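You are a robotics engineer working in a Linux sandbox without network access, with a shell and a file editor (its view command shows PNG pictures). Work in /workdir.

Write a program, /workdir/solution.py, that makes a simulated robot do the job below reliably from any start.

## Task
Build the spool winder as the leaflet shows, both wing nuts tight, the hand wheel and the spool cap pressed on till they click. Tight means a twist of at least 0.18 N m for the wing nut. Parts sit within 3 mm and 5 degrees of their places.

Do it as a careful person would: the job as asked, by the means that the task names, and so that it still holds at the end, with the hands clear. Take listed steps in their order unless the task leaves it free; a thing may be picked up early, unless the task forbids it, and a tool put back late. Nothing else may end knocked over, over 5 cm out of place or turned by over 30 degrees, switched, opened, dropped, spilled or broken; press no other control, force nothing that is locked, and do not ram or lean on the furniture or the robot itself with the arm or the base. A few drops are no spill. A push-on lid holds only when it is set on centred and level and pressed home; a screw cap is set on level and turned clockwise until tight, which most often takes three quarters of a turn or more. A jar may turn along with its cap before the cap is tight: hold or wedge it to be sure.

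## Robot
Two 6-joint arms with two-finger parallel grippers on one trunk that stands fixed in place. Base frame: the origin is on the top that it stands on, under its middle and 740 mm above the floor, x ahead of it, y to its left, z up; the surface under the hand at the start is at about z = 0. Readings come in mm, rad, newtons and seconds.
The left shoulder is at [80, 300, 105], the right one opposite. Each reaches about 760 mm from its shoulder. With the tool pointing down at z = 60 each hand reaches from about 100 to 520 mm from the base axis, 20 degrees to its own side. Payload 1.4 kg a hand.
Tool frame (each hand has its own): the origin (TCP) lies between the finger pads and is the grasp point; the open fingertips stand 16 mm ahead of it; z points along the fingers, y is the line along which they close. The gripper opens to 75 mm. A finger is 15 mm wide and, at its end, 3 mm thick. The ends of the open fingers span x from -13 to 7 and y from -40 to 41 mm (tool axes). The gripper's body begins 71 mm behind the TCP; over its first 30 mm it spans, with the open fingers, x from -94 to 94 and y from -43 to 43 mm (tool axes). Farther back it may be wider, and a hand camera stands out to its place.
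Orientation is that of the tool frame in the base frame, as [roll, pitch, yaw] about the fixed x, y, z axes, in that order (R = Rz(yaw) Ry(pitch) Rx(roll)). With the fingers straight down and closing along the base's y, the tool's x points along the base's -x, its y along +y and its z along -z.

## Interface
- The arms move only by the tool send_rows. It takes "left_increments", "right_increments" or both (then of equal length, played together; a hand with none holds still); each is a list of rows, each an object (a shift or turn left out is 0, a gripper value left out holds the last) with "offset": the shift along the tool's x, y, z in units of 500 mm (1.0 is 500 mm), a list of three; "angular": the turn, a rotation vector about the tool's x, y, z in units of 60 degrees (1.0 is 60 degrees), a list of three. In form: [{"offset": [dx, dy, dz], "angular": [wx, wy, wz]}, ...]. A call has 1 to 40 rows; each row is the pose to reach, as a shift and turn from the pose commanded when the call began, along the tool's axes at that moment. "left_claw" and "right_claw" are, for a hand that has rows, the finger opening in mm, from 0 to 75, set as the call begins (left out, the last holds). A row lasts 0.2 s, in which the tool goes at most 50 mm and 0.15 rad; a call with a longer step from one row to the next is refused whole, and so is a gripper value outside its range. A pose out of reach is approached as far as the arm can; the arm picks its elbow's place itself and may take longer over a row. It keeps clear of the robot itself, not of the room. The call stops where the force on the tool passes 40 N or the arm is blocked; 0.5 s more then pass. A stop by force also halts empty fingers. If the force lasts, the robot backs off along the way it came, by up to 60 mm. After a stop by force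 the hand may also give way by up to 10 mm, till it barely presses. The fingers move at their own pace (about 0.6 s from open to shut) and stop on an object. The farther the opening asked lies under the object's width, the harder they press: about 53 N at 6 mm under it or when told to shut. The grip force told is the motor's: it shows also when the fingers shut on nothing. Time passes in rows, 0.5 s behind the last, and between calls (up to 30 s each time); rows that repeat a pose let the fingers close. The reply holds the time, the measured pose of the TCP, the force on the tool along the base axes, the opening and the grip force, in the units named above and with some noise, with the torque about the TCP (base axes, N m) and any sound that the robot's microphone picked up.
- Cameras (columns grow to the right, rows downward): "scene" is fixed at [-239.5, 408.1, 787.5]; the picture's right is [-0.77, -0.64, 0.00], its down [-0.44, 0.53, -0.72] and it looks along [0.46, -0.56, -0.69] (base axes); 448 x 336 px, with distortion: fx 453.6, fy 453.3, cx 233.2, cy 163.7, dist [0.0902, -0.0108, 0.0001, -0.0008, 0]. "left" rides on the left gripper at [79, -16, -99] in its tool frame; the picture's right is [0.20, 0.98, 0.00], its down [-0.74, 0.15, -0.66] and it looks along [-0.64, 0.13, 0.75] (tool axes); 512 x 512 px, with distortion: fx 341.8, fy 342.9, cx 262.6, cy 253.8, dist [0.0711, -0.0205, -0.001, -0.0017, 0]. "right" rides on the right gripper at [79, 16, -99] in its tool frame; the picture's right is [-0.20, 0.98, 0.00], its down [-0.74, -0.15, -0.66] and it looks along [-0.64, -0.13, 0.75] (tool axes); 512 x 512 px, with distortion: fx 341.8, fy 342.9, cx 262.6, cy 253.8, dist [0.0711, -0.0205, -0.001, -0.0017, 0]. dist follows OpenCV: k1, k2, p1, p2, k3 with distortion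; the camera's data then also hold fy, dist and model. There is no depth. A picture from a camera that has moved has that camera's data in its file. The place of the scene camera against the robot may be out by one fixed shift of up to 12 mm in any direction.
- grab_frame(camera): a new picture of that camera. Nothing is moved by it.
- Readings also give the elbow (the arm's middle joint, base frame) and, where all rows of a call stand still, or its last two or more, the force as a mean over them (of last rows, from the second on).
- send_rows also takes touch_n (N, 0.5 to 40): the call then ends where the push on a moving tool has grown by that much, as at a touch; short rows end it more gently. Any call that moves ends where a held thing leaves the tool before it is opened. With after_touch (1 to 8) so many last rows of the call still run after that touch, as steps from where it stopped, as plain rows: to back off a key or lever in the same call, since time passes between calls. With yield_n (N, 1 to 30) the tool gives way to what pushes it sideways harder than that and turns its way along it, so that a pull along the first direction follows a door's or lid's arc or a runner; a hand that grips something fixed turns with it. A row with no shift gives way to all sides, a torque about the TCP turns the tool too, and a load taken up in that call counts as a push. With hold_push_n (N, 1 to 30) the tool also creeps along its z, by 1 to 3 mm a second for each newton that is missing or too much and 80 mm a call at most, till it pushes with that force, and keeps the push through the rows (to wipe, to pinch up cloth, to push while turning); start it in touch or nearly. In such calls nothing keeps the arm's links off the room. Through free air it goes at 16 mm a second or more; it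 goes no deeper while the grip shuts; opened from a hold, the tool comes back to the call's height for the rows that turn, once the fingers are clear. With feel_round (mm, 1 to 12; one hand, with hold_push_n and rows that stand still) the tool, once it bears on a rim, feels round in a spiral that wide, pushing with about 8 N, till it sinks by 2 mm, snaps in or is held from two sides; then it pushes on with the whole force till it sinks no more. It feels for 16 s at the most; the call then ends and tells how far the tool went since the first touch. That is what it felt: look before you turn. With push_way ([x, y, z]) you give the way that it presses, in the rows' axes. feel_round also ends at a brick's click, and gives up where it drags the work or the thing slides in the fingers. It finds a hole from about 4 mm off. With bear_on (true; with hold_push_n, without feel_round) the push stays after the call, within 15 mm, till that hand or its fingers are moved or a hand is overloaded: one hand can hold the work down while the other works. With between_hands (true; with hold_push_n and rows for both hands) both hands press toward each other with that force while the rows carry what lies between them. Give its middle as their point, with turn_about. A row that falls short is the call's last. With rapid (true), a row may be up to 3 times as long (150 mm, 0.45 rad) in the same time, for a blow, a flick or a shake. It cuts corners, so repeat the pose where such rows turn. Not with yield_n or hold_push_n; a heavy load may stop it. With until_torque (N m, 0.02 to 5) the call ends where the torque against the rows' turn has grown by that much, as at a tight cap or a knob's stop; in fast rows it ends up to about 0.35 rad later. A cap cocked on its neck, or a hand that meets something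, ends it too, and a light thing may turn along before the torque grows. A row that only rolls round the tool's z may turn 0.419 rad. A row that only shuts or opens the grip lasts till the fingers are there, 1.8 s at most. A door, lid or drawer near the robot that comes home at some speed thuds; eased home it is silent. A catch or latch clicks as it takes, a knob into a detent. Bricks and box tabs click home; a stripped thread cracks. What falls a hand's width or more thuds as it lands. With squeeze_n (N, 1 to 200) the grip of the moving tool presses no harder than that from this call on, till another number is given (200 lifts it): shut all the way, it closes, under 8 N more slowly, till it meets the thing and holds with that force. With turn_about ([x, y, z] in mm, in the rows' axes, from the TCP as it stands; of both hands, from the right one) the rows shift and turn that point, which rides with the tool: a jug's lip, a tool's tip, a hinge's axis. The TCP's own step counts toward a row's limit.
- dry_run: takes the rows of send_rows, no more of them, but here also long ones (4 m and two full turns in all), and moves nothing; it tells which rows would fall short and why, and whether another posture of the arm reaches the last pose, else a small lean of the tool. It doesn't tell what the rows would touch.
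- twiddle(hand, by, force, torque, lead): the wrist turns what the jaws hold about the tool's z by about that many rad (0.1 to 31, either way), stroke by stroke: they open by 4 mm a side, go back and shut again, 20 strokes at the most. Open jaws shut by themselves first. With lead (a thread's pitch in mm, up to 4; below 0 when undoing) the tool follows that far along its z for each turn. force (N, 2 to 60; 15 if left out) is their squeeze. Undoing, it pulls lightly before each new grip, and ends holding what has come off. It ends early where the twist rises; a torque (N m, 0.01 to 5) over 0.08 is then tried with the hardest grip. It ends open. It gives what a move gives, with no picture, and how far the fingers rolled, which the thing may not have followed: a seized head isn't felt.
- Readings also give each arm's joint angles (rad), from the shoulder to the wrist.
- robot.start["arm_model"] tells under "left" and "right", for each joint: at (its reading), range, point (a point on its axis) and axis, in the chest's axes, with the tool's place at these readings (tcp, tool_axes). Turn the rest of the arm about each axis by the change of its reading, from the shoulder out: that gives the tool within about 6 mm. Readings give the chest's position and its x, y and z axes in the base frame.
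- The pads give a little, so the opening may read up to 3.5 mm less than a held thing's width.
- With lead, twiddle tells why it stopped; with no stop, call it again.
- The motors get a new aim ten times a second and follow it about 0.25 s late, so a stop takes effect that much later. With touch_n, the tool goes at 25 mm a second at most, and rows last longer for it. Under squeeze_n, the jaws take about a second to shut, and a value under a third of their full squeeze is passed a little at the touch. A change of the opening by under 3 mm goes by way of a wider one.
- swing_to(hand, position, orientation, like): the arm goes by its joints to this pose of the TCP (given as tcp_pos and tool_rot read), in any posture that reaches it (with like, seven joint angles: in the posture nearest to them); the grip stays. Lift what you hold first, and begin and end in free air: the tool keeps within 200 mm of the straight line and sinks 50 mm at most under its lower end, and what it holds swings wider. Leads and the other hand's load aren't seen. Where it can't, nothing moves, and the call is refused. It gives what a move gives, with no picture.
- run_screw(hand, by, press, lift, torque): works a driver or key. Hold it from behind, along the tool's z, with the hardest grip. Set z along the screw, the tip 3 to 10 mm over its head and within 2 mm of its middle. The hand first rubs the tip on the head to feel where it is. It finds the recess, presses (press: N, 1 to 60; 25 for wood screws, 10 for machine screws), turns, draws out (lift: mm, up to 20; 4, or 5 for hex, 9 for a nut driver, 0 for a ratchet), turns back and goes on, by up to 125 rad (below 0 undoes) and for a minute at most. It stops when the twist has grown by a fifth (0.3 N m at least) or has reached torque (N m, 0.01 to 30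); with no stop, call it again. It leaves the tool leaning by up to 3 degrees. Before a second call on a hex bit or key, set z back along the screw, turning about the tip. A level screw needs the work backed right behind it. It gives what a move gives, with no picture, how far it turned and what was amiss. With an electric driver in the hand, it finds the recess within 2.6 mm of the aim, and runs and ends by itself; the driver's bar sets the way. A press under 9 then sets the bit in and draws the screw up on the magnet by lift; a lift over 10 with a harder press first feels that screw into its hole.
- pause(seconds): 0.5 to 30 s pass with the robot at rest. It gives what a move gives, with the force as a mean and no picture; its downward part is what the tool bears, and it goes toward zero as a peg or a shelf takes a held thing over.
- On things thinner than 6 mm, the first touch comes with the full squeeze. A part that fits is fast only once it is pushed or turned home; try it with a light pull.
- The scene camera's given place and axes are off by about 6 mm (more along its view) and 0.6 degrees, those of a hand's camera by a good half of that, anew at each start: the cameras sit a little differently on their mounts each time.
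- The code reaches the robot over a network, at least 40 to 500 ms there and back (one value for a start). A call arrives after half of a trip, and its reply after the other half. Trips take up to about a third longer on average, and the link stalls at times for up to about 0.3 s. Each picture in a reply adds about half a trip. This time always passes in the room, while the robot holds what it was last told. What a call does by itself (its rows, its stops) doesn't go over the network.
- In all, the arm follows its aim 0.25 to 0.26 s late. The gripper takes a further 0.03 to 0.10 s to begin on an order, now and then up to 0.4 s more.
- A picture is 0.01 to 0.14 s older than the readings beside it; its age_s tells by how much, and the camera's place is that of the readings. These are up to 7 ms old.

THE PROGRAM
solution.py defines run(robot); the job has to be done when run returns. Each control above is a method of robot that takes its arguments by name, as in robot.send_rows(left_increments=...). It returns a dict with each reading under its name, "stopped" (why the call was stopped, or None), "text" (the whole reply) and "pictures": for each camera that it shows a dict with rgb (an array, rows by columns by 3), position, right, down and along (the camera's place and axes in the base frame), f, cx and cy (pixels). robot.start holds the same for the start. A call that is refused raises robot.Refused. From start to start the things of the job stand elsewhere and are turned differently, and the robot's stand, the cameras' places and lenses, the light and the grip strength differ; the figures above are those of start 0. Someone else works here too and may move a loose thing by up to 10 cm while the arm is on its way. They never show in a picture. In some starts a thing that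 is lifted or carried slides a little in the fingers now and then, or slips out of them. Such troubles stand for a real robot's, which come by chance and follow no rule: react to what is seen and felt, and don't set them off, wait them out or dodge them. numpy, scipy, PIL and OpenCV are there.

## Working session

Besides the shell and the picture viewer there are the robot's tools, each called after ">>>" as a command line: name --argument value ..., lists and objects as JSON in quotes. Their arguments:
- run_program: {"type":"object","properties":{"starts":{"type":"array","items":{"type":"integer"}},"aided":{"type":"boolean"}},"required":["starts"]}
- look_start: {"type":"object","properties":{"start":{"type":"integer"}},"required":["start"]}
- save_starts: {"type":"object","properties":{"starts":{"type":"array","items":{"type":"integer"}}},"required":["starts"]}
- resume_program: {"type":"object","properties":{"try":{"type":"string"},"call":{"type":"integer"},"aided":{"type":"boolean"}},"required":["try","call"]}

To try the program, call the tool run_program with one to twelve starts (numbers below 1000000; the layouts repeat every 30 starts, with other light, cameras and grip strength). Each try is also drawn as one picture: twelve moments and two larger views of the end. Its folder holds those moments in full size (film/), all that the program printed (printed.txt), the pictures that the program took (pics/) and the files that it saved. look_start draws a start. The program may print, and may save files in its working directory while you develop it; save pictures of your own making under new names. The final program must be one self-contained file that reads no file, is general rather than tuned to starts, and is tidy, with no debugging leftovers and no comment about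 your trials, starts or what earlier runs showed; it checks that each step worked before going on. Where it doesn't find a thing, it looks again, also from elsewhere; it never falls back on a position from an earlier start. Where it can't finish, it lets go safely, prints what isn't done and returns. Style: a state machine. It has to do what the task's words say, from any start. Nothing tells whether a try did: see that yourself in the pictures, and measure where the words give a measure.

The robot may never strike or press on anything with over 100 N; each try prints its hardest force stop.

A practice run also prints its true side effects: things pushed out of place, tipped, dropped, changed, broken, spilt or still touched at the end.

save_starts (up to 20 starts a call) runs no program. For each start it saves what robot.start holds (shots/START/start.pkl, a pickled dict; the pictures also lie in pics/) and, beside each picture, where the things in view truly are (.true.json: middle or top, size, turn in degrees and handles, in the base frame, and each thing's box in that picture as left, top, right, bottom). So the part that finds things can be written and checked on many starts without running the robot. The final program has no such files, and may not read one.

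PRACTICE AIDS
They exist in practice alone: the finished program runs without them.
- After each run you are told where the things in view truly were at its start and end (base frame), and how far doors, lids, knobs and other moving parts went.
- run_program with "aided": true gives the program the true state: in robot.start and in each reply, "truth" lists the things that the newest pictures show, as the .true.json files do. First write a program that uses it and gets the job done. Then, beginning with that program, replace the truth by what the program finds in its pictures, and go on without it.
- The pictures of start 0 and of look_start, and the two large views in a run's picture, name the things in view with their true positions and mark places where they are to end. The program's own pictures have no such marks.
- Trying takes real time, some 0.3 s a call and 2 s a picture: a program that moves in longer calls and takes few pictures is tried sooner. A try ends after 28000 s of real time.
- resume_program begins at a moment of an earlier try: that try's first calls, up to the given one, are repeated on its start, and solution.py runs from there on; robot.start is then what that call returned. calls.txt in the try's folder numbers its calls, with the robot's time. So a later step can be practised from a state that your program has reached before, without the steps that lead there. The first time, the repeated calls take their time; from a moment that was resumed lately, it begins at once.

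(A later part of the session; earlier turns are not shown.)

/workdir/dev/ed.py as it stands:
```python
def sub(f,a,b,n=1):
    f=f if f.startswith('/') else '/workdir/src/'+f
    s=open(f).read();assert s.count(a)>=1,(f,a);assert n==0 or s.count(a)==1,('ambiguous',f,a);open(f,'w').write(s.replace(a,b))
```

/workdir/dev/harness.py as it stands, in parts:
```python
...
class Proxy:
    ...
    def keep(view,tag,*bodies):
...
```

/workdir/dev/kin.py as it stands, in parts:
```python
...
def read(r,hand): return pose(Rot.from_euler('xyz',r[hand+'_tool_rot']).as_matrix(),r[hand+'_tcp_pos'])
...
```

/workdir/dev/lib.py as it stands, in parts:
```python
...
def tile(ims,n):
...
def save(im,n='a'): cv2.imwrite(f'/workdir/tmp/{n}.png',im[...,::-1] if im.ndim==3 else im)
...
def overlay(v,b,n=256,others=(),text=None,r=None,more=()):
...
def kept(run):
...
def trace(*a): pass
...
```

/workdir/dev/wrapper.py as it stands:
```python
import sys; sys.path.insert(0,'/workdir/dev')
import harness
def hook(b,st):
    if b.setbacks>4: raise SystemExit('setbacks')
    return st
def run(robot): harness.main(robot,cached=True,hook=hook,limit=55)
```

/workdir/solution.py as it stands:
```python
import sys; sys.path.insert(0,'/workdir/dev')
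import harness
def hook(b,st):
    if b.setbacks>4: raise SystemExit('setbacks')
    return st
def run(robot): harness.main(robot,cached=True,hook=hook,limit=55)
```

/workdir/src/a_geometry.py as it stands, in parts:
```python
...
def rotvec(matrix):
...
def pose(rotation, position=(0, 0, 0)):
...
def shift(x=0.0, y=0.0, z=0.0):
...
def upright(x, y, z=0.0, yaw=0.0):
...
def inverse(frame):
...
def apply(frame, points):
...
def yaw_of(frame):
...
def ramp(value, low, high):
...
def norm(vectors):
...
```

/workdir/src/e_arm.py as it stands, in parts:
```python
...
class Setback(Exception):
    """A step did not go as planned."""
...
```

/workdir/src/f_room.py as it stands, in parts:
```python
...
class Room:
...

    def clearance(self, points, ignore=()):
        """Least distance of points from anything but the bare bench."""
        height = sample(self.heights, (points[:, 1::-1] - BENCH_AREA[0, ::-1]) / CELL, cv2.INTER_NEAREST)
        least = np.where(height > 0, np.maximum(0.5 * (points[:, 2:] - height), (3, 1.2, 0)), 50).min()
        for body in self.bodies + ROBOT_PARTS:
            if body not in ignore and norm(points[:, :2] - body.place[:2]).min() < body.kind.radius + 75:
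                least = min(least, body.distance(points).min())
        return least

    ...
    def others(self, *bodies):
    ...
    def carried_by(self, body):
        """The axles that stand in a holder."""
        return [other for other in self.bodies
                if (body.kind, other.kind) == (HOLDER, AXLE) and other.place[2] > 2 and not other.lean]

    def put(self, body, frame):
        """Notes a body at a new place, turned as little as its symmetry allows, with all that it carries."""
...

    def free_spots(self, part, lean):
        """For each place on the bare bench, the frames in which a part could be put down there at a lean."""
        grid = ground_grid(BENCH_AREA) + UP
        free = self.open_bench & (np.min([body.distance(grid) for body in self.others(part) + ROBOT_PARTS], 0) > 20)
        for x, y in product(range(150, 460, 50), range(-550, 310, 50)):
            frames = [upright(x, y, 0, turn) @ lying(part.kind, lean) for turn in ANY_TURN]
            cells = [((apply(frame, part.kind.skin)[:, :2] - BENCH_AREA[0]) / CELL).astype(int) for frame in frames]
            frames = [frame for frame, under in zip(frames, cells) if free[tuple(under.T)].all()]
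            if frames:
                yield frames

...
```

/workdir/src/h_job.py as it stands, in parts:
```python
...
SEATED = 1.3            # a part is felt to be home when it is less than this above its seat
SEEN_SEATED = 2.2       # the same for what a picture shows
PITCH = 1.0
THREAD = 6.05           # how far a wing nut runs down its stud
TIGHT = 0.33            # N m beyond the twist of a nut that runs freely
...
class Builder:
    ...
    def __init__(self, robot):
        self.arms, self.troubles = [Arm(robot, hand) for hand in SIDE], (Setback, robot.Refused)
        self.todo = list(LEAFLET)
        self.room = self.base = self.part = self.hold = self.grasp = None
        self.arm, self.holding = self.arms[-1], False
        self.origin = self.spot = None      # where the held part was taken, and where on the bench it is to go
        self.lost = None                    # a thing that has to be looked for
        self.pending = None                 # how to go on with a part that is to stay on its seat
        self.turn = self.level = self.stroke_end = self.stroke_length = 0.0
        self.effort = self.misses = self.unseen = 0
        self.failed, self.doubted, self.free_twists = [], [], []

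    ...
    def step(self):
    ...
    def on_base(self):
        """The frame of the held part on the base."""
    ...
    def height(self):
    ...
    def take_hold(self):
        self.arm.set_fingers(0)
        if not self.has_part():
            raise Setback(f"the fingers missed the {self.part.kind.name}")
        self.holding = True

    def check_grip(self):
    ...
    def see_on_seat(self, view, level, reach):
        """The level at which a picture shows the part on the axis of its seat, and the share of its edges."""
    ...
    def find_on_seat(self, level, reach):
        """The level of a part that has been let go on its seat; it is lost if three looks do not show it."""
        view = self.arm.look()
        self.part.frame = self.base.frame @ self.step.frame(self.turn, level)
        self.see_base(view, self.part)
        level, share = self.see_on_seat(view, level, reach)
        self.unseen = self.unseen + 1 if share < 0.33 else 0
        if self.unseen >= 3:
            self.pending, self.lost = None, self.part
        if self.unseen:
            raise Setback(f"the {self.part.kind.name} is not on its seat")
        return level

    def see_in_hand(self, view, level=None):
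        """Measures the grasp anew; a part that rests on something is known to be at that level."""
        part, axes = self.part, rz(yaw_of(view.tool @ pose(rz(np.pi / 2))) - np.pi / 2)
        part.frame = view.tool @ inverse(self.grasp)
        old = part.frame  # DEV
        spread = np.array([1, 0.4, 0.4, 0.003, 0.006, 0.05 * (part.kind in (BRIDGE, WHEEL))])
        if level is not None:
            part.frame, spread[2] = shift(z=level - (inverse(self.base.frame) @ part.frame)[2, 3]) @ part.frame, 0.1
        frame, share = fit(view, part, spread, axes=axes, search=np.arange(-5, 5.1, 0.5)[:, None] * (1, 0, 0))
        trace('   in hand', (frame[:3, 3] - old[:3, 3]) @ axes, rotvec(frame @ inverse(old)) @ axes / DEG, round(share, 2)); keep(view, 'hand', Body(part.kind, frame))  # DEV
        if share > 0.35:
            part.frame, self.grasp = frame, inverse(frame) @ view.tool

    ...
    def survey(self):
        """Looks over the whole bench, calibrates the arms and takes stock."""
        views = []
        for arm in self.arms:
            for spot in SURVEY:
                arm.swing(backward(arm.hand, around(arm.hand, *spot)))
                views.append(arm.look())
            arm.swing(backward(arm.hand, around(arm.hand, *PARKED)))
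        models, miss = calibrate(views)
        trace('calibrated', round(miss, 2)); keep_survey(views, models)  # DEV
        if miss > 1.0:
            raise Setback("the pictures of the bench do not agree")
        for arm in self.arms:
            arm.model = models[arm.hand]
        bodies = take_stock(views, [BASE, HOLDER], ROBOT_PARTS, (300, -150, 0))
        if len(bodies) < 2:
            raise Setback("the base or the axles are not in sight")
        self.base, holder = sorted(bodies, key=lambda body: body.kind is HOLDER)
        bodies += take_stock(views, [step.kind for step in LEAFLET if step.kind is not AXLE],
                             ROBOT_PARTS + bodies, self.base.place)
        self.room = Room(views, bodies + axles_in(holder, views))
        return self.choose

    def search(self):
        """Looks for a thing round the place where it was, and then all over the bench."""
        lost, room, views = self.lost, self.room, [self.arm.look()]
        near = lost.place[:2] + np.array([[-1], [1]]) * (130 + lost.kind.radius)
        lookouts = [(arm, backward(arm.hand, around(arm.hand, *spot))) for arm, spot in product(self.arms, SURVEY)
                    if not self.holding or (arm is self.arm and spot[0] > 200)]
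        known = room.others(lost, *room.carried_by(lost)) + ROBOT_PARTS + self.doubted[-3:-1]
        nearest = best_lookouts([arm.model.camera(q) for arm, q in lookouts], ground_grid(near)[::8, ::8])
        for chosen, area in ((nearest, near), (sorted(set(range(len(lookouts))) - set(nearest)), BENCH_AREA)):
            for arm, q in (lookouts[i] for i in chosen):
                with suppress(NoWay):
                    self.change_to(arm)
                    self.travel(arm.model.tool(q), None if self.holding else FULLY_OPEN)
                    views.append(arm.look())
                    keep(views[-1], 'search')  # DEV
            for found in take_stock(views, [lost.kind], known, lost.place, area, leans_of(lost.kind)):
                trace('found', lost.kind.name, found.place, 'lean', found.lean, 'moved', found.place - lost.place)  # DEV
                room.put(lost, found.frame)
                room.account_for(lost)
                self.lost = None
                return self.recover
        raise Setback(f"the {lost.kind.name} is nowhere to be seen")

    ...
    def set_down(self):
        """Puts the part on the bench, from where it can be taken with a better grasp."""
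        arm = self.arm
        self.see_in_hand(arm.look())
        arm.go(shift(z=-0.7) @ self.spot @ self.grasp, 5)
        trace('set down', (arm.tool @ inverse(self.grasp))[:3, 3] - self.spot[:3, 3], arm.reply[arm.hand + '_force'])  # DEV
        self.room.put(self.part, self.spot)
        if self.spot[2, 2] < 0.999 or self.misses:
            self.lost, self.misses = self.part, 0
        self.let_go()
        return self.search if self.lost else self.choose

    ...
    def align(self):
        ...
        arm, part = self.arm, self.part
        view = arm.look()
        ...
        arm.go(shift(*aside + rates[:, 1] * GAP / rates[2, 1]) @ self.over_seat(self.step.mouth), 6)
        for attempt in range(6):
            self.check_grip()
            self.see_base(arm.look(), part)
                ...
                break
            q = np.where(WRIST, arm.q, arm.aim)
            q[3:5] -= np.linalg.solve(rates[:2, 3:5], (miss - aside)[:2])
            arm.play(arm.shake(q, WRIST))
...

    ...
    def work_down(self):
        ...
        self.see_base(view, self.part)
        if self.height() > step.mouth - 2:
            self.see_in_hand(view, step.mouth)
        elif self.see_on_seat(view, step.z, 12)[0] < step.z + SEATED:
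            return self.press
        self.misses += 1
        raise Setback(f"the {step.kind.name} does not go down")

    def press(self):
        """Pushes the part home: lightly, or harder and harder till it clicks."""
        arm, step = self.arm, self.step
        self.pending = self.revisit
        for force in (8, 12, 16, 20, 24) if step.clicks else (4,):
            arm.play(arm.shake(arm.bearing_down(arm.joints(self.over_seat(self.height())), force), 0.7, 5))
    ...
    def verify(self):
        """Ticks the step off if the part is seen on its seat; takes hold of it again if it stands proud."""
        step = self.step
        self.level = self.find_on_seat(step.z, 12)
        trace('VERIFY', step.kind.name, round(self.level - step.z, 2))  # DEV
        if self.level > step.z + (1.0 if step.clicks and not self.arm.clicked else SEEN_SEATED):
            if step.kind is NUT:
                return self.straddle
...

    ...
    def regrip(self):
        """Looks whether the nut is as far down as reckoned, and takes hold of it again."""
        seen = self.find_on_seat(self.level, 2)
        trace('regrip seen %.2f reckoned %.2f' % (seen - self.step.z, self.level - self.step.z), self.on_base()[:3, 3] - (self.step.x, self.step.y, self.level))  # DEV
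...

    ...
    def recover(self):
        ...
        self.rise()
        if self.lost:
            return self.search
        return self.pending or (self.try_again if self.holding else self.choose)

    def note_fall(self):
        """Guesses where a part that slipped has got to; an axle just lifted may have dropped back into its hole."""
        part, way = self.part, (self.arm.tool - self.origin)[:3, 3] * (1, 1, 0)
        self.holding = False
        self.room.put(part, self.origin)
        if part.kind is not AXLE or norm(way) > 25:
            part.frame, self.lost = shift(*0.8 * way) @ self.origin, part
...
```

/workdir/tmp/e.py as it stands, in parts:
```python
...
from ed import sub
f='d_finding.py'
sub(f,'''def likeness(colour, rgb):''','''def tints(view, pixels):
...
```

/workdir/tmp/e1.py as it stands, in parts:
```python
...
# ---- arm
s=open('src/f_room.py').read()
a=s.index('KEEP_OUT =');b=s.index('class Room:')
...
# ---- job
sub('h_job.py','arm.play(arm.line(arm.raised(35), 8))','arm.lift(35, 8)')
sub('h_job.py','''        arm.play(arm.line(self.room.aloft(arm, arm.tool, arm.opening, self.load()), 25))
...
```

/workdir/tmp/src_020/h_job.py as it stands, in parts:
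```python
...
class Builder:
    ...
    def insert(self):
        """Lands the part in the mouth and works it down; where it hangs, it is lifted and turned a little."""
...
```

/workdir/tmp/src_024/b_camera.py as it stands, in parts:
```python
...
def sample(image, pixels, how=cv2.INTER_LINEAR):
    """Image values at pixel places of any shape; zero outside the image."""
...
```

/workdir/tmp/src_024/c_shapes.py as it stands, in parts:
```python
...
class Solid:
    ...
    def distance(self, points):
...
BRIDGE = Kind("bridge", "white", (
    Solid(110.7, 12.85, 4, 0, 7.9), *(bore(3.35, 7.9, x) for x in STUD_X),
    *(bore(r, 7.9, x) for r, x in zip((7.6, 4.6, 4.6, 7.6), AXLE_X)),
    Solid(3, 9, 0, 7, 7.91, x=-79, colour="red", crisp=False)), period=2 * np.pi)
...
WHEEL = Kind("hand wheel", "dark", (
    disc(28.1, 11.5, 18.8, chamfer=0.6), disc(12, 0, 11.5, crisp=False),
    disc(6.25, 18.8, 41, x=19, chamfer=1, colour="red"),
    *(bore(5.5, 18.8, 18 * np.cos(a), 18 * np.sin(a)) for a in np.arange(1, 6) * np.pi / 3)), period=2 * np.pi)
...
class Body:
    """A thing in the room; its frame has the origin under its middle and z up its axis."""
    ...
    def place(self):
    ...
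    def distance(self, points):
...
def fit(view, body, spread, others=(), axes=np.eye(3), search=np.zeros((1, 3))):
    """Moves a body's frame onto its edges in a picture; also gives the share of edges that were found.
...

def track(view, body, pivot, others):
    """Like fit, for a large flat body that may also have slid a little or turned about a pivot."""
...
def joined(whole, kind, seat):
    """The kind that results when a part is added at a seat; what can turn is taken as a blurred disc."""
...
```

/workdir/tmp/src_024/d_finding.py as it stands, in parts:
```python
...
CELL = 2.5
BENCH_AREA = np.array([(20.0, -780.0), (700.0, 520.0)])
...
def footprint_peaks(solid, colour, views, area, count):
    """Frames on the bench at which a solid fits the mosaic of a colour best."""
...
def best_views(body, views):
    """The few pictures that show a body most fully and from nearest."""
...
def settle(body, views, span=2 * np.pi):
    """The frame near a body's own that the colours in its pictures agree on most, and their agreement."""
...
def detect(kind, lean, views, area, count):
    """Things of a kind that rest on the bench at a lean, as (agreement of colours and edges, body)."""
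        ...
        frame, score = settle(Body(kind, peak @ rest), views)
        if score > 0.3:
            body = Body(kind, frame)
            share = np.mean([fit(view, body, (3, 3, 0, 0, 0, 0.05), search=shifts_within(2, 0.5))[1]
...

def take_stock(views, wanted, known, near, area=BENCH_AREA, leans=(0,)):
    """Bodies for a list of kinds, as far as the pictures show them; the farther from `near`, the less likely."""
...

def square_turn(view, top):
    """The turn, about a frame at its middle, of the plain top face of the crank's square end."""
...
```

```bash
cd /workdir; cat > tmp/e3.py <<'EOF'
import sys; sys.path.insert(0,'dev')
from ed import sub
sub('c_shapes.py','def track(view','''def fit_held(view, body, resting, odds):
    """Like fit, for a body in the fingers; it is taken to have swung there if that is better by `odds`."""
    axes, steps = rz(yaw_of(view.tool @ pose(rz(np.pi / 2))) - np.pi / 2), np.arange(-5, 5.1, 0.5)[:, None]
    spread = np.array([1, 0.4, 0.1 if resting else 0.4, 0.003, 0.006, 0.05 * (body.kind in (BRIDGE, WHEEL))])
    pads, search = pose(axes, apply(view.tool, 10 * UP)), steps * (1, 0, 0)
    still = fit(view, body, spread, axes=axes, search=search)
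    spread[4] = 0.04
    if not resting:
        spread[[0, 2]], search = (0.3, 2), steps[steps[:, 0] <= 1] * UP
    swung = max((fit(view, Body(body.kind, pads @ pose(ry(angle)) @ inverse(pads) @ body.frame), spread,
                     axes=axes, search=search) for angle in np.array([0, -5, 5, -10, 10, -15, 15]) * DEG),
                key=lambda result: result[1])
    return swung if swung[1] > still[1] + odds else still


def track(view''')
s=open('src/h_job.py').read()
a=s.index('        part, axes = self.part, rz(');b=s.index('        if share > 0.35:')
open('src/h_job.py','w').write(s[:a]+'''        part, resting = self.part, level is not None
        part.frame = view.tool @ inverse(self.grasp)
        old, axes = part.frame, rz(yaw_of(view.tool @ pose(rz(np.pi / 2))) - np.pi / 2)  # DEV
        if resting:
            part.frame = shift(z=level - (inverse(self.base.frame) @ part.frame)[2, 3]) @ part.frame
        frame, share = fit_held(view, part, resting, 0.3 - 0.08 * resting * min(self.misses, 3))
        trace('   in hand', (frame[:3, 3] - old[:3, 3]) @ axes, rotvec(frame @ inverse(old)) @ axes / DEG, round(share, 2)); keep(view, 'hand', Body(part.kind, frame))  # DEV
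'''+s[b:])
sub('h_job.py','''        for attempt in range(6):
            self.check_grip()''','''        lag = np.zeros(6)
        for attempt in range(6):
            self.check_grip()''')
sub('h_job.py','''            q = np.where(WRIST, arm.q, arm.aim)
''','''            lag += arm.aim - arm.q
            q = np.where(WRIST, arm.q + lag / (attempt + 1.7), arm.aim)
''')
sub('h_job.py','''        if self.height() > step.mouth - 2:
            self.see_in_hand(view, step.mouth)
        elif self.see_on_seat(view, step.z, 12)[0] < step.z + SEATED:
            return self.press
        self.misses += 1
        raise''','''        self.misses += 1
        if self.height() > step.mouth - 2:
            self.see_in_hand(view, step.mouth)
        elif self.see_on_seat(view, step.z, PROUD)[0] < step.z + SEATED:
            return self.press
        elif self.misses % 2 == 0 and self.height() < min(step.mouth - 4, step.z + PROUD - 1):
            return self.press
        raise''')
sub('h_job.py','self.find_on_seat(step.z, 12)','self.find_on_seat(step.z, PROUD)')
sub('h_job.py','''PITCH = 1.0
''','''PROUD = 12.0            # up to this height above its seat a part can be let go and taken anew
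PITCH = 1.0
''')
EOF
python3 tmp/e3.py; grep -h 'on seat' -B0 -A2 runs/024_start*/out.txt | grep -v TRUE | awk '/on seat/{s=$NF} /VERIFY|regrip/{k=($3=="regrip")?"nut":$4; print k,s}' | sort -k1,1 -k2n | awk '{a[$1]=a[$1]" "$2; n[$1]++} END{for(k in a) print k,n[k],substr(a[k],1,70)}'; grep -n -B8 -A12 'thread' runs/024_start3/out.txt | cut -c1-130 | grep -v ' base \[' | tail -42
```

```text
spindle 9  0.91 0.92 0.93 0.95 0.95 0.96 0.96 0.97 0.98
small 9  0.68 0.71 0.76 0.77 0.77 0.79 0.85 0.85 0.86
pillar 18  0.63 0.67 0.72 0.73 0.74 0.75 0.76 0.76 0.76 0.77 0.77 0.79 0.79 0.8 
guide 10  0.71 0.73 0.77 0.78 0.82 0.83 0.83 0.83 0.86 0.88
nut 228  0.35 0.35 0.44 0.52 0.53 0.54 0.54 0.55 0.55 0.56 0.56 0.57 0.57 0.57
hand 8  0.85 0.86 0.86 0.86 0.88 0.9 0.92 0.92
regrip 4  0.22 0.25 0.27 0.29
axle 45  0.38 0.42 0.59 0.59 0.61 0.62 0.64 0.64 0.64 0.64 0.64 0.64 0.64 0.65
large 9  0.71 0.74 0.77 0.79 0.8 0.82 0.83 0.83 0.85
wing 16  0.6 0.63 0.67 0.67 0.67 0.68 0.68 0.69 0.71 0.73 0.74 0.74 0.78 0.8 0
spool 14  0.65 0.66 0.72 0.74 0.74 0.77 0.77 0.81 0.81 0.85 0.86 0.89 0.91 0.95
crank 10  0.58 0.61 0.63 0.65 0.66 0.66 0.7 0.72 0.73 0.82
bridge 9  0.75 0.79 0.81 0.82 0.82 0.84 0.85 0.85 0.87
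collar 8  0.53 0.68 0.69 0.69 0.72 0.72 0.75 0.76
252- 284   487    miss [1.59 0.39 0.  ] gap 3.25
254- 286   490    miss [0.5  0.05 0.  ] gap 3.15
255- 287   492 landed -1.73 [-0.9, -0.2, 3.6]
257- 291   500    in hand [ 0.66 -0.12 -0.39] [ 0.   -0.03 -0.  ] 0.77
258- 291   500       TRUE [-2.52 -2.41  7.1 ] yaw -102.0 tilt 1 | mine [-0.58  1.18  5.75]
259: 291   500 thread [-0.58  1.18  5.75]
260- 293   503 straddle right 1.7 tilt 0 70 30 length 180
263- 298   511    on seat [-0.01  0.01  6.65] 0.27
264- 298   511       TRUE [-5.69 -7.3  -6.9 ] yaw -88.0 tilt 45 | mine [-0.01  0.01  6.65]
265- 298   511 SETBACK regrip the wing nut is not on its seat
266- 302   517 straddle right 5.2 tilt -10 70 60 length 180
269- 306   524    on seat [-0.02  0.02  7.47] 0.29
270- 306   524       TRUE [-5.69 -7.3  -6.9 ] yaw -88.0 tilt 45 | mine [-0.02  0.02  7.47]
271- 306   524 SETBACK regrip the wing nut is not on its seat
```

```bash
cd /workdir; cat > tmp/e4.py <<'EOF'
import sys; sys.path.insert(0,'dev')
from ed import sub
sub('h_job.py','''        if self.spot[2, 2] < 0.999 or self.misses:
            self.lost, self.misses = self.part, 0
''','''        self.lost, self.misses = self.part if self.spot[2, 2] < 0.999 else None, 0
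''')
sub('h_job.py','''        """The level of a part that has been let go on its seat; it is lost if three looks do not show it."""''','''        """The level of a part that has been let go on its seat."""''')
sub('h_job.py','''        self.unseen = self.unseen + 1 if share < 0.33 else 0
        if self.unseen >= 3:
            self.pending, self.lost = None, self.part
        if self.unseen:
''','''        self.unseen += 1
        if share < 0.33:
''')
sub('h_job.py','''        self.holding = True
''','''        self.holding, self.unseen = True, 0
''')
sub('h_job.py','''        if self.lost:
            return self.search
        return self.pending''','''        if self.pending and self.unseen >= 3:
            self.pending, self.lost = None, self.part
        if self.lost:
            return self.search
        return self.pending''')
sub('h_job.py','''        self.effort = self.misses = self.unseen = 0
''','''        self.unseen = 0                     # how often the part was sought on its seat since it was last held
        self.effort = self.misses = 0
''')
sub('h_job.py','''        raise Setback(f"the {lost.kind.name} is nowhere to be seen")''','''        self.doubted = []
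        raise Setback(f"the {lost.kind.name} is nowhere to be seen")''')
EOF
python3 tmp/e4.py; cat > tmp/p4.py <<'EOF'
import sys; sys.path.insert(0,'dev')
from lib import *
V=[v for v,tag,step,B,n in kept('024_start4') if tag=='search' and 103<n<=177];print(len(V))
ims=[]
for lean in (0,90):
    for s,b in sorted(detect(AXLE,lean,V,BENCH_AREA,8),key=lambda h:-h[0])[:3]:
        print(lean,round(s,2),b.place);ims+=[overlay(v,b,200,text=f'{lean} {s:.2f}',r=45) for v in best_views(b,V)[:2]]
b=Body(AXLE,upright(400,-300));print(settle(b,V),[f[:2,3] for f in footprint_peaks(AXLE.solids[0],'steel',V,np.array([[270,-430],[530,-170.]]),8)]);ims+=[overlay(v,b,200,r=45) for v in best_views(b,V)]
save(tile(ims,4))
EOF
python3 tmp/p4.py
```

```text
34
0 0.27 [ 414.5 -406.     0. ]
0 0.26 [ 213.  -788.5    0. ]
0 0.24 [132.5 129.5   0. ]
90 0.45 [238.  158.5   3.9]
90 0.29 [329.  353.5   3.9]
90 0.29 [305.  353.5   3.9]
(array([[   1.,    0.,    0.,  399.],
       [   0.,    1.,    0., -301.],
       [   0.,    0.,    1.,    0.],
       [   0.,    0.,    0.,    1.]]), np.float64(0.2989880978038479)) [array([ 412.5, -405. ]), array([ 405. , -367.5]), array([ 402.5, -302.5]), array([ 442.5, -377.5]), array([ 425., -360.]), array([ 400., -390.]), array([ 442.5, -395. ]), array([ 345. , -302.5])]
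```

View /workdir/tmp/a.png

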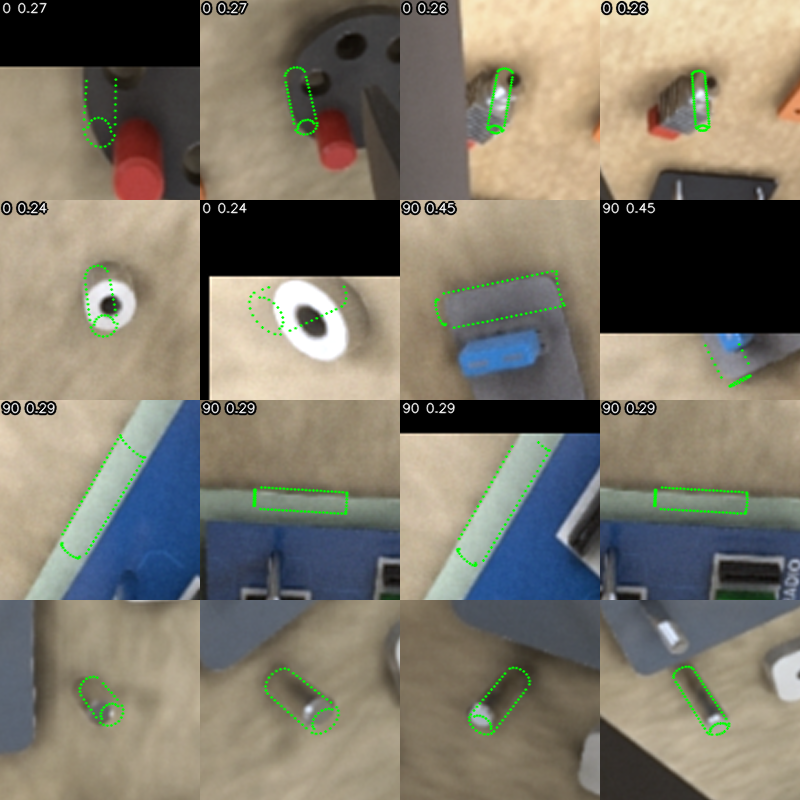

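```bash
cd /workdir; cat > tmp/e5.py <<'EOF'
import sys; sys.path.insert(0,'dev')
from ed import sub
sub('d_finding.py','''        if score > 0.3:
            body = Body(kind, frame)''','''        if score > 0.22:
            body = Body(kind, frame)''')
s=open('src/d_finding.py').read()
a=s.index('def take_stock(');b=s.index('def square_turn(')
open('src/d_finding.py','w').write(s[:a]+'''def take_stock(views, wanted, known, likely, area=BENCH_AREA, leans=(0,)):
    """Bodies for a list of kinds, as far as the pictures show them; `likely` adds to the score of a place."""
    hits = [(score + likely(body.middle), body) for kind, lean in product(dict.fromkeys(wanted), leans)
            for score, body in detect(kind, lean, views, area, 8 * wanted.count(kind) * len(leans))]
    bodies = []
    for score, body in sorted(hits, key=lambda hit: -hit[0]):
        missing = wanted.count(body.kind) > sum(other.kind is body.kind for other in bodies)
        column = body.middle * (1, 1, 0) + np.outer((3, 14), UP)
        room = min(other.distance(column).min() for other in [*known, *bodies])
        if missing and score > 0.3 and room > min(8, body.kind.radius - 1):
            bodies.append(body)
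    return bodies


def close_to(middle):
    return lambda place: -0.25 * ramp(norm(place - middle), 400, 800)


'''+s[b:])
sub('h_job.py','ROBOT_PARTS, (300, -150, 0))','ROBOT_PARTS, close_to((300, -150, 0)))')
sub('h_job.py','ROBOT_PARTS + bodies, self.base.place)','ROBOT_PARTS + bodies, close_to(self.base.place))')
sub('h_job.py','known, lost.place, area','known, room.whereabouts(lost), area')
sub('f_room.py','''    def free_spots(self''','''    def whereabouts(self, body):
        """How likely each place is for a lost body; one that has moved must be where the bench was bare."""
        def likely(place):
            return close_to(body.place)(place) + (body in self.bodies) * (0.08 - 0.3 * self.built_up(place[None]).all())
        return likely

    def free_spots(self''')
sub('f_room.py','''    def clearance(self, points, ignore=()):
        """Least distance of points from anything but the bare bench."""
        height = sample(self.heights, (points[:, 1::-1] - BENCH_AREA[0, ::-1]) / CELL, cv2.INTER_NEAREST)
''','''    def built_up(self, points):
        return sample(self.heights, (points[:, 1::-1] - BENCH_AREA[0, ::-1]) / CELL, cv2.INTER_NEAREST)

    def clearance(self, points, ignore=()):
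        """Least distance of points from anything but the bare bench."""
        height = self.built_up(points)
''')
sub('f_room.py','''            return close_to(body.place)(place) + (body in self.bodies) * (0.08 - 0.3 * self.built_up(place[None]).all())''','''            bare = not self.built_up(place[None])[0, 1]
            return close_to(body.place)(place) + (body in self.bodies) * (0.08 if bare else -0.25)''')
sub('h_job.py','''        """Guesses where a part that slipped has got to; an axle just lifted may have dropped back into its hole."""
        part, way = self.part, (self.arm.tool - self.origin)[:3, 3] * (1, 1, 0)
        self.holding = False
        self.room.put(part, self.origin)
''','''        """Guesses where a part that slipped has got to: on to its seat, back into the holder, or on the bench."""
        part, way = self.part, (self.arm.tool - self.origin)[:3, 3] * (1, 1, 0)
        self.holding = False
        if norm(self.on_base()[:2, 3] - (self.step.x, self.step.y)) < 6:
            self.pending = self.revisit
            return
        self.room.put(part, self.origin)
''')
sub('h_job.py','''            self.pending, self.lost = None, self.part
        if self.lost:''','''            self.pending, self.lost = None, self.part
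            self.room.put(self.part, self.part.frame)
        if self.lost:''')
EOF
python3 tmp/e5.py; cat tmp/d4.py; cat tmp/d3.py; cat runs/022_start0/solution.py
```

```text
import sys; sys.path.insert(0,'dev')
import lib
from lib import *
det=lib.detect
for st in map(int,sys.argv[1:]):
    V,M,T=load(st);t=time.process_time();H=[]
    def d(*a):
        r=list(det(*a));H.extend(r);return r
    lib.detect=d
    B=take_stock(V,[BASE],ROBOT_PARTS,np.zeros(3));B+=take_stock(V,[HOLDER]+[s.kind for s in LEAFLET if s.kind is not AXLE],ROBOT_PARTS+B,B[0].place)
    TB=[b for b in tbodies(T) if b.kind is not AXLE];sc={id(b):s for s,b in H};o=''
    for b in B:
        e=min([norm(b.place[:2]-x.place[:2]) for x in TB if x.kind is b.kind],default=999)
        if 6<e<999 or sc[id(b)]<.5: o+=f' {b.kind.name}@{b.place[:2].round()} e{e:.0f} s{sc[id(b)]:.2f};'
    for x in TB:
        if not any(b.kind is x.kind and norm(b.place[:2]-x.place[:2])<10 for b in B): o+=f' MISSED {x.kind.name}{x.place[:2].round()}'
    R=sorted([(s-0.25*ramp(norm(b.place-B[0].place),400,800),b) for s,b in H if min(x.distance(b.middle*(1,1,0)+3*UP) for x in B+ROBOT_PARTS)>min(8,b.kind.radius-1)],key=lambda h:-h[0])[:2]
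    print(st,len(B),'%.0fs'%(time.process_time()-t),o,'| rivals',*[f'{b.kind.name} {s:.2f}/{min([sc[id(x)] for x in B if x.kind is b.kind],default=0):.2f}' for s,b in R],flush=True)
    pickle.dump([(b.kind.name,b.frame) for b in B],open(f'tmp/B{st}.pkl','wb'))
import sys;sys.path.insert(0,'/workdir/tmp')
from d1 import *
D=drops();i=int(sys.argv[1])
def es(b,V,B):
    rim=apply(b.frame,b.kind.skin);W=[v.sees(v.project(rim)).mean()**3/norm(v.eye-b.place) for v in V]
    return [fit(V[j],b,(3,3,0,0,0,.05),B,search=shifts_within(2,.5))[1] for j in np.argsort(W)[:-3:-1] if W[j]>1e-3]
for k in list(dict.fromkeys(d[1] for d in D))[i::2]:
    if k not in (PILLAR,ROLLER,SMALL_IDLER,POST,CAP,NUT,WHEEL): continue
    o=''
    for s,kk,p0,V,B,t in D:
        if kk is not k or not t: continue
        c=np.array(t['centre']);o+=f"\n   {s} t{t['tilt']}:"
        for lean in (0,*FALLS[k].rests):
            H=[h for h in detect(k,lean,V,c[:2]+[[-60],[60]],3) if norm((h[1].middle-c)[:2])<20]
            if H: sc,b=max(H,key=lambda h:h[0]);o+=f"  {lean}={sc:.2f}/"+','.join('%.2f'%x for x in es(b,V,B))
    print(k.name,o,flush=True)
import sys; sys.path.insert(0,'/workdir/dev')
import harness,lib
from lib import *
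rng=np.random.default_rng(harness.start_no());out=[]
def hook(b,st):
    if len(b.todo)==len(LEAFLET): b.todo=[replace(LEAFLET[i],turns=ANY_TURN) for i in (0,1,4,5,7,8,11,12,14,16,17,18)]
    if b.setbacks>1 and not b.holding and b.todo: b.todo.pop(0);b.setbacks=0;b.lost=None;return b.choose
    if b.setbacks>3: raise SystemExit('setbacks')
    if st==b.carry:
        a=b.arm;p0=b.part.place.copy();b.rise();T=a.tool;T[:3,:3]=rot(rng.normal(size=3)*(.14,.14,0))@T[:3,:3];T[2,3]-=rng.uniform(0,40)
        try:
            a.play(a.line(T))
        except Setback: pass
        a.set_fingers(a.opening+8);b.holding=False;V=[]
        ground=ground_grid(p0[:2]+[[-140],[140]])[::8,::8];Q=[backward(a.hand,around(a.hand,*s)) for s in SURVEY]
        for i in best_lookouts([a.model.camera(q) for q in Q],ground):
            try: b.travel(a.model.tool(Q[i]),FULLY_OPEN)
            except Setback: continue
            v=a.look();V.append((harness.packed(v),b.robot.truth))
        out.append((b.part.kind.name,p0,V,pickle.dumps(b.room.bodies)));pickle.dump(out,open('drops.pkl','wb'))
        for t in {tuple(t['centre']) for v,tr in V for t in tr if TN.get(t['name']) is b.part.kind}:
            if all(norm(o.place[:2]-t[:2])>8 for o in b.room.bodies): b.room.bodies.append(Body(Kind('litter','',(disc(max(b.part.kind.radius,b.part.kind.height/2),0,2*t[2]),)),shift(*t[:2])))
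        b.todo.pop(0);b.setbacks=0;b.failed=[];return b.choose
    return st
def run(robot): harness.main(robot,cached=True,hook=hook,limit=18)
```

```bash
cd /workdir; cat > tmp/p5.py <<'EOF'
import sys; sys.path.insert(0,'dev')
from lib import *
from collections import defaultdict
R=defaultdict(list)
for st in (0,2,3,6,7,8,9,10,11):
    last={step:(v,B) for v,tag,step,B,n in kept(f'024_start{st}') if tag=='seat'}
    for i,(v,B) in last.items():
        base=B[1];base=Body(joined(base.kind,LEAFLET[i].kind,LEAFLET[i].frame(0)),base.frame)
        for j in {0:(1,4),1:(2,5),2:(3,6),3:(7,),4:(5,8),5:(6,),6:(7,),7:(9,),10:(11,12,13,14,17),12:(13,),11:(14,),13:(15,),15:(16,),16:(17,),17:(18,)}.get(i,()):
            s=LEAFLET[j];p=Body(s.kind,base.frame@s.frame(0))
            R[s.kind.name].append(fit(v,p,(0.1,0.1,2,0,0,0.05*(p.kind.period>0)),[base],search=np.arange(-2,12.1,.25)[:,None]*UP)[1])
for k in R: print(k,len(R[k]),np.percentile(R[k],[10,50,90,100]))
EOF
python3 tmp/p5.py
```

```text
axle 27 [0.18 0.22 0.29 0.3 ]
crank gear 9 [0.17 0.21 0.31 0.39]
small idler 18 [0.18 0.28 0.37 0.39]
large idler 18 [0.22 0.3  0.41 0.5 ]
spindle gear 18 [0.12 0.2  0.3  0.31]
pillar 18 [0.19 0.24 0.31 0.42]
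wing nut 18 [0.  0.  0.4 0.5]
collar 17 [0.17 0.23 0.33 0.41]
hand wheel 18 [0.14 0.22 0.31 0.31]
guide post 15 [0.   0.09 0.19 0.25]
spool 8 [0.24 0.27 0.35 0.36]
spool cap 8 [0.1  0.21 0.24 0.25]
guide roller 5 [0.38 0.44 0.49 0.5 ]
```

```bash
cd /workdir; cat > tmp/e6.py <<'EOF'
import sys; sys.path.insert(0,'dev')
from ed import sub
sub('f_room.py','''        return [other for other in self.bodies
                if (body.kind, other.kind) == (HOLDER, AXLE) and other.place[2] > 2 and not other.lean]''','''        return [other for other in self.others(body) if body.kind is HOLDER and body.distance(other.place) < -2]''')
sub('h_job.py','self.holding, self.unseen = True, 0','self.holding, self.unseen, self.felt_on_seat = True, 0, self.pending is not None')
sub('h_job.py','''        self.effort = self.misses = 0
''','''        self.felt_on_seat = False
        self.effort = self.misses = 0
''')
sub('h_job.py','''"""The level of a part that has been let go on its seat."""''','''"""The same for a part that has been let go, in a new picture."""''')
sub('h_job.py','''is not on its seat")
        return level
''','''is not on its seat")
        return level, share
''')
sub('h_job.py','''        """Ticks the step off if the part is seen on its seat; takes hold of it again if it stands proud."""
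        step = self.step
        self.level = self.find_on_seat(step.z, PROUD)
''','''        """Ticks the step off if the part is clearly seen on its seat; else takes hold of it again."""
        step = self.step
        self.level, share = self.find_on_seat(step.z, PROUD)
        proud = self.level > step.z + (1.0 if step.clicks and not self.arm.clicked else SEEN_SEATED)
''')
sub('h_job.py','''        if self.level > step.z + (1.0 if step.clicks and not self.arm.clicked else SEEN_SEATED):
''','''        if proud or (share < 0.55 and not self.felt_on_seat):
''')
sub('h_job.py','seen = self.find_on_seat(self.level, 2)','seen, _ = self.find_on_seat(self.level, 2)')
EOF
python3 tmp/e6.py; sed -i 's/ROBOT_PARTS,np.zeros(3))/ROBOT_PARTS,close_to(np.zeros(3)))/; s/ROBOT_PARTS+B,B\[0\].place)/ROBOT_PARTS+B,close_to(B[0].place))/' tmp/d4.py; (python3 tmp/d4.py 0 1 2 3 4 5 12 13 14 16 18 19 > tmp/o1.txt 2>&1 &  python3 tmp/d4.py 6 7 8 9 10 11 20 21 22 23 26 28 > tmp/o2.txt 2>&1; wait); cat tmp/o1.txt tmp/o2.txt
```

```text
0 17 23s  spool cap@[ 446. -407.] e999 s0.44; | rivals guide post 0.25/0.94 wing nut 0.23/0.59
1 17 24s  wing nut@[152.  62.] e1 s0.47; | rivals wing nut 0.35/0.47 wing nut 0.33/0.47
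2 17 24s  wing nut@[340. 152.] e255 s0.74; | rivals wing nut 0.31/0.57 wing nut 0.25/0.57
3 17 25s  wing nut@[82. -8.] e1 s0.48; | rivals wing nut 0.24/0.48 guide post 0.20/0.86
4 17 25s  wing nut@[408. 106.] e2 s0.49; | rivals wing nut 0.23/0.49 guide post 0.19/0.80
5 17 21s  wing nut@[142. 136.] e0 s0.50; | rivals wing nut 0.26/0.50 guide post 0.22/0.94
12 17 20s  | rivals wing nut 0.30/0.68 wing nut 0.28/0.68
13 17 24s  wing nut@[131.  99.] e145 s0.62; hand wheel@[ 432. -233.] e999 s0.42; | rivals wing nut 0.28/0.62 wing nut 0.25/0.62
14 17 21s  wing nut@[240. -46.] e147 s0.53; wing nut@[ 121. -131.] e1 s0.46; | rivals guide roller 0.23/1.03 pillar 0.18/0.79
16 17 25s  guide roller@[ 548. -488.] e1 s0.46; | rivals wing nut 0.21/0.60 guide post 0.16/0.90
18 17 26s  | rivals wing nut 0.29/0.57 wing nut 0.27/0.57
19 17 23s  | rivals wing nut 0.31/0.61 wing nut 0.31/0.61
6 17 25s  wing nut@[ 468. -186.] e2 s0.44; | rivals wing nut 0.19/0.44 guide post 0.18/0.89
7 17 25s  | rivals wing nut 0.34/0.73 guide post 0.26/0.92
8 17 25s  | rivals wing nut 0.32/0.81 wing nut 0.30/0.81
9 17 24s  | rivals wing nut 0.43/0.56 guide post 0.27/0.91
10 17 23s  | rivals wing nut 0.33/0.59 wing nut 0.30/0.59
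11 17 23s  | rivals wing nut 0.28/0.61 guide roller 0.24/1.07
20 16 23s  MISSED pillar[154. 314.] | rivals wing nut 0.47/0.66 wing nut 0.30/0.66
21 17 24s  | rivals wing nut 0.33/0.56 wing nut 0.28/0.56
22 17 23s  | rivals wing nut 0.20/0.58 guide post 0.19/0.90
23 17 26s  wing nut@[434. 116.] e3 s0.48; | rivals guide post 0.24/0.65 wing nut 0.24/0.48
26 17 27s  | rivals wing nut 0.28/0.56 guide roller 0.24/1.00
28 17 23s  | rivals wing nut 0.31/0.70 wing nut 0.27/0.70
```

```bash
cd /workdir; (python3 tmp/i1.py 0 1 2 3 4 5 > tmp/o1.txt 2>&1 &  python3 tmp/i1.py 6 7 8 9 10 11 > tmp/o2.txt 2>&1; wait); cat tmp/o1.txt tmp/o2.txt; sed -i 's/setbacks>4/setbacks>8/; s/limit=55/limit=70/' dev/wrapper.py; cp dev/wrapper.py solution.py; cat > dev/sum.sh <<'EOF'
for d in $(ls -d runs/$1_start* | sort -t t -k3n); do echo "## $d $(tail -1 $d/out.txt)"; grep 'SETBACK\|CRASH\|Error\|FERRY\|found \|ABORT\|left the tool' $d/out.txt | sed 's/SETBACK//; s/  */ /g' | cut -c1-${2:-110} | head -${3:-14}; done
EOF
```

```text
0 24s  idl:l18/4.1 pil:l40/18.8 nut:Fl26/7.2[450.   0.]>r18/0.4Wr10/2.9
1 23s 
2 12s  nut:Fl10/6.4[350. -50.]>r10/0.2Wr10/2.9
3 14s  nut:Fl46/10.1[ 200. -150.]>r10/0.1Wr10/2.9
4 12s  nut:r26/13.4Wr10/2.9 cap:r40/18.9
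5 15s  pil:l26/14.5
6 28s  cap:Fr-42/41.8[ 200. -450.]>r10/0.4
7 29s  bri:r-17/10.0 nut:Fl10/13.8[200.   0.]>r-10/7.3Wr-10/27.5
8 15s  nut:l33/16.9Wr10/4.7
9 19s  axl:r-10/5.8 gea:l33/14.7 pil:r40/17.9 bri:r-0/7.5 nut:r33/14.7Wr10/2.9
10 12s  cap:r-17/16.0
11 13s  pos:r-10/7.4
```

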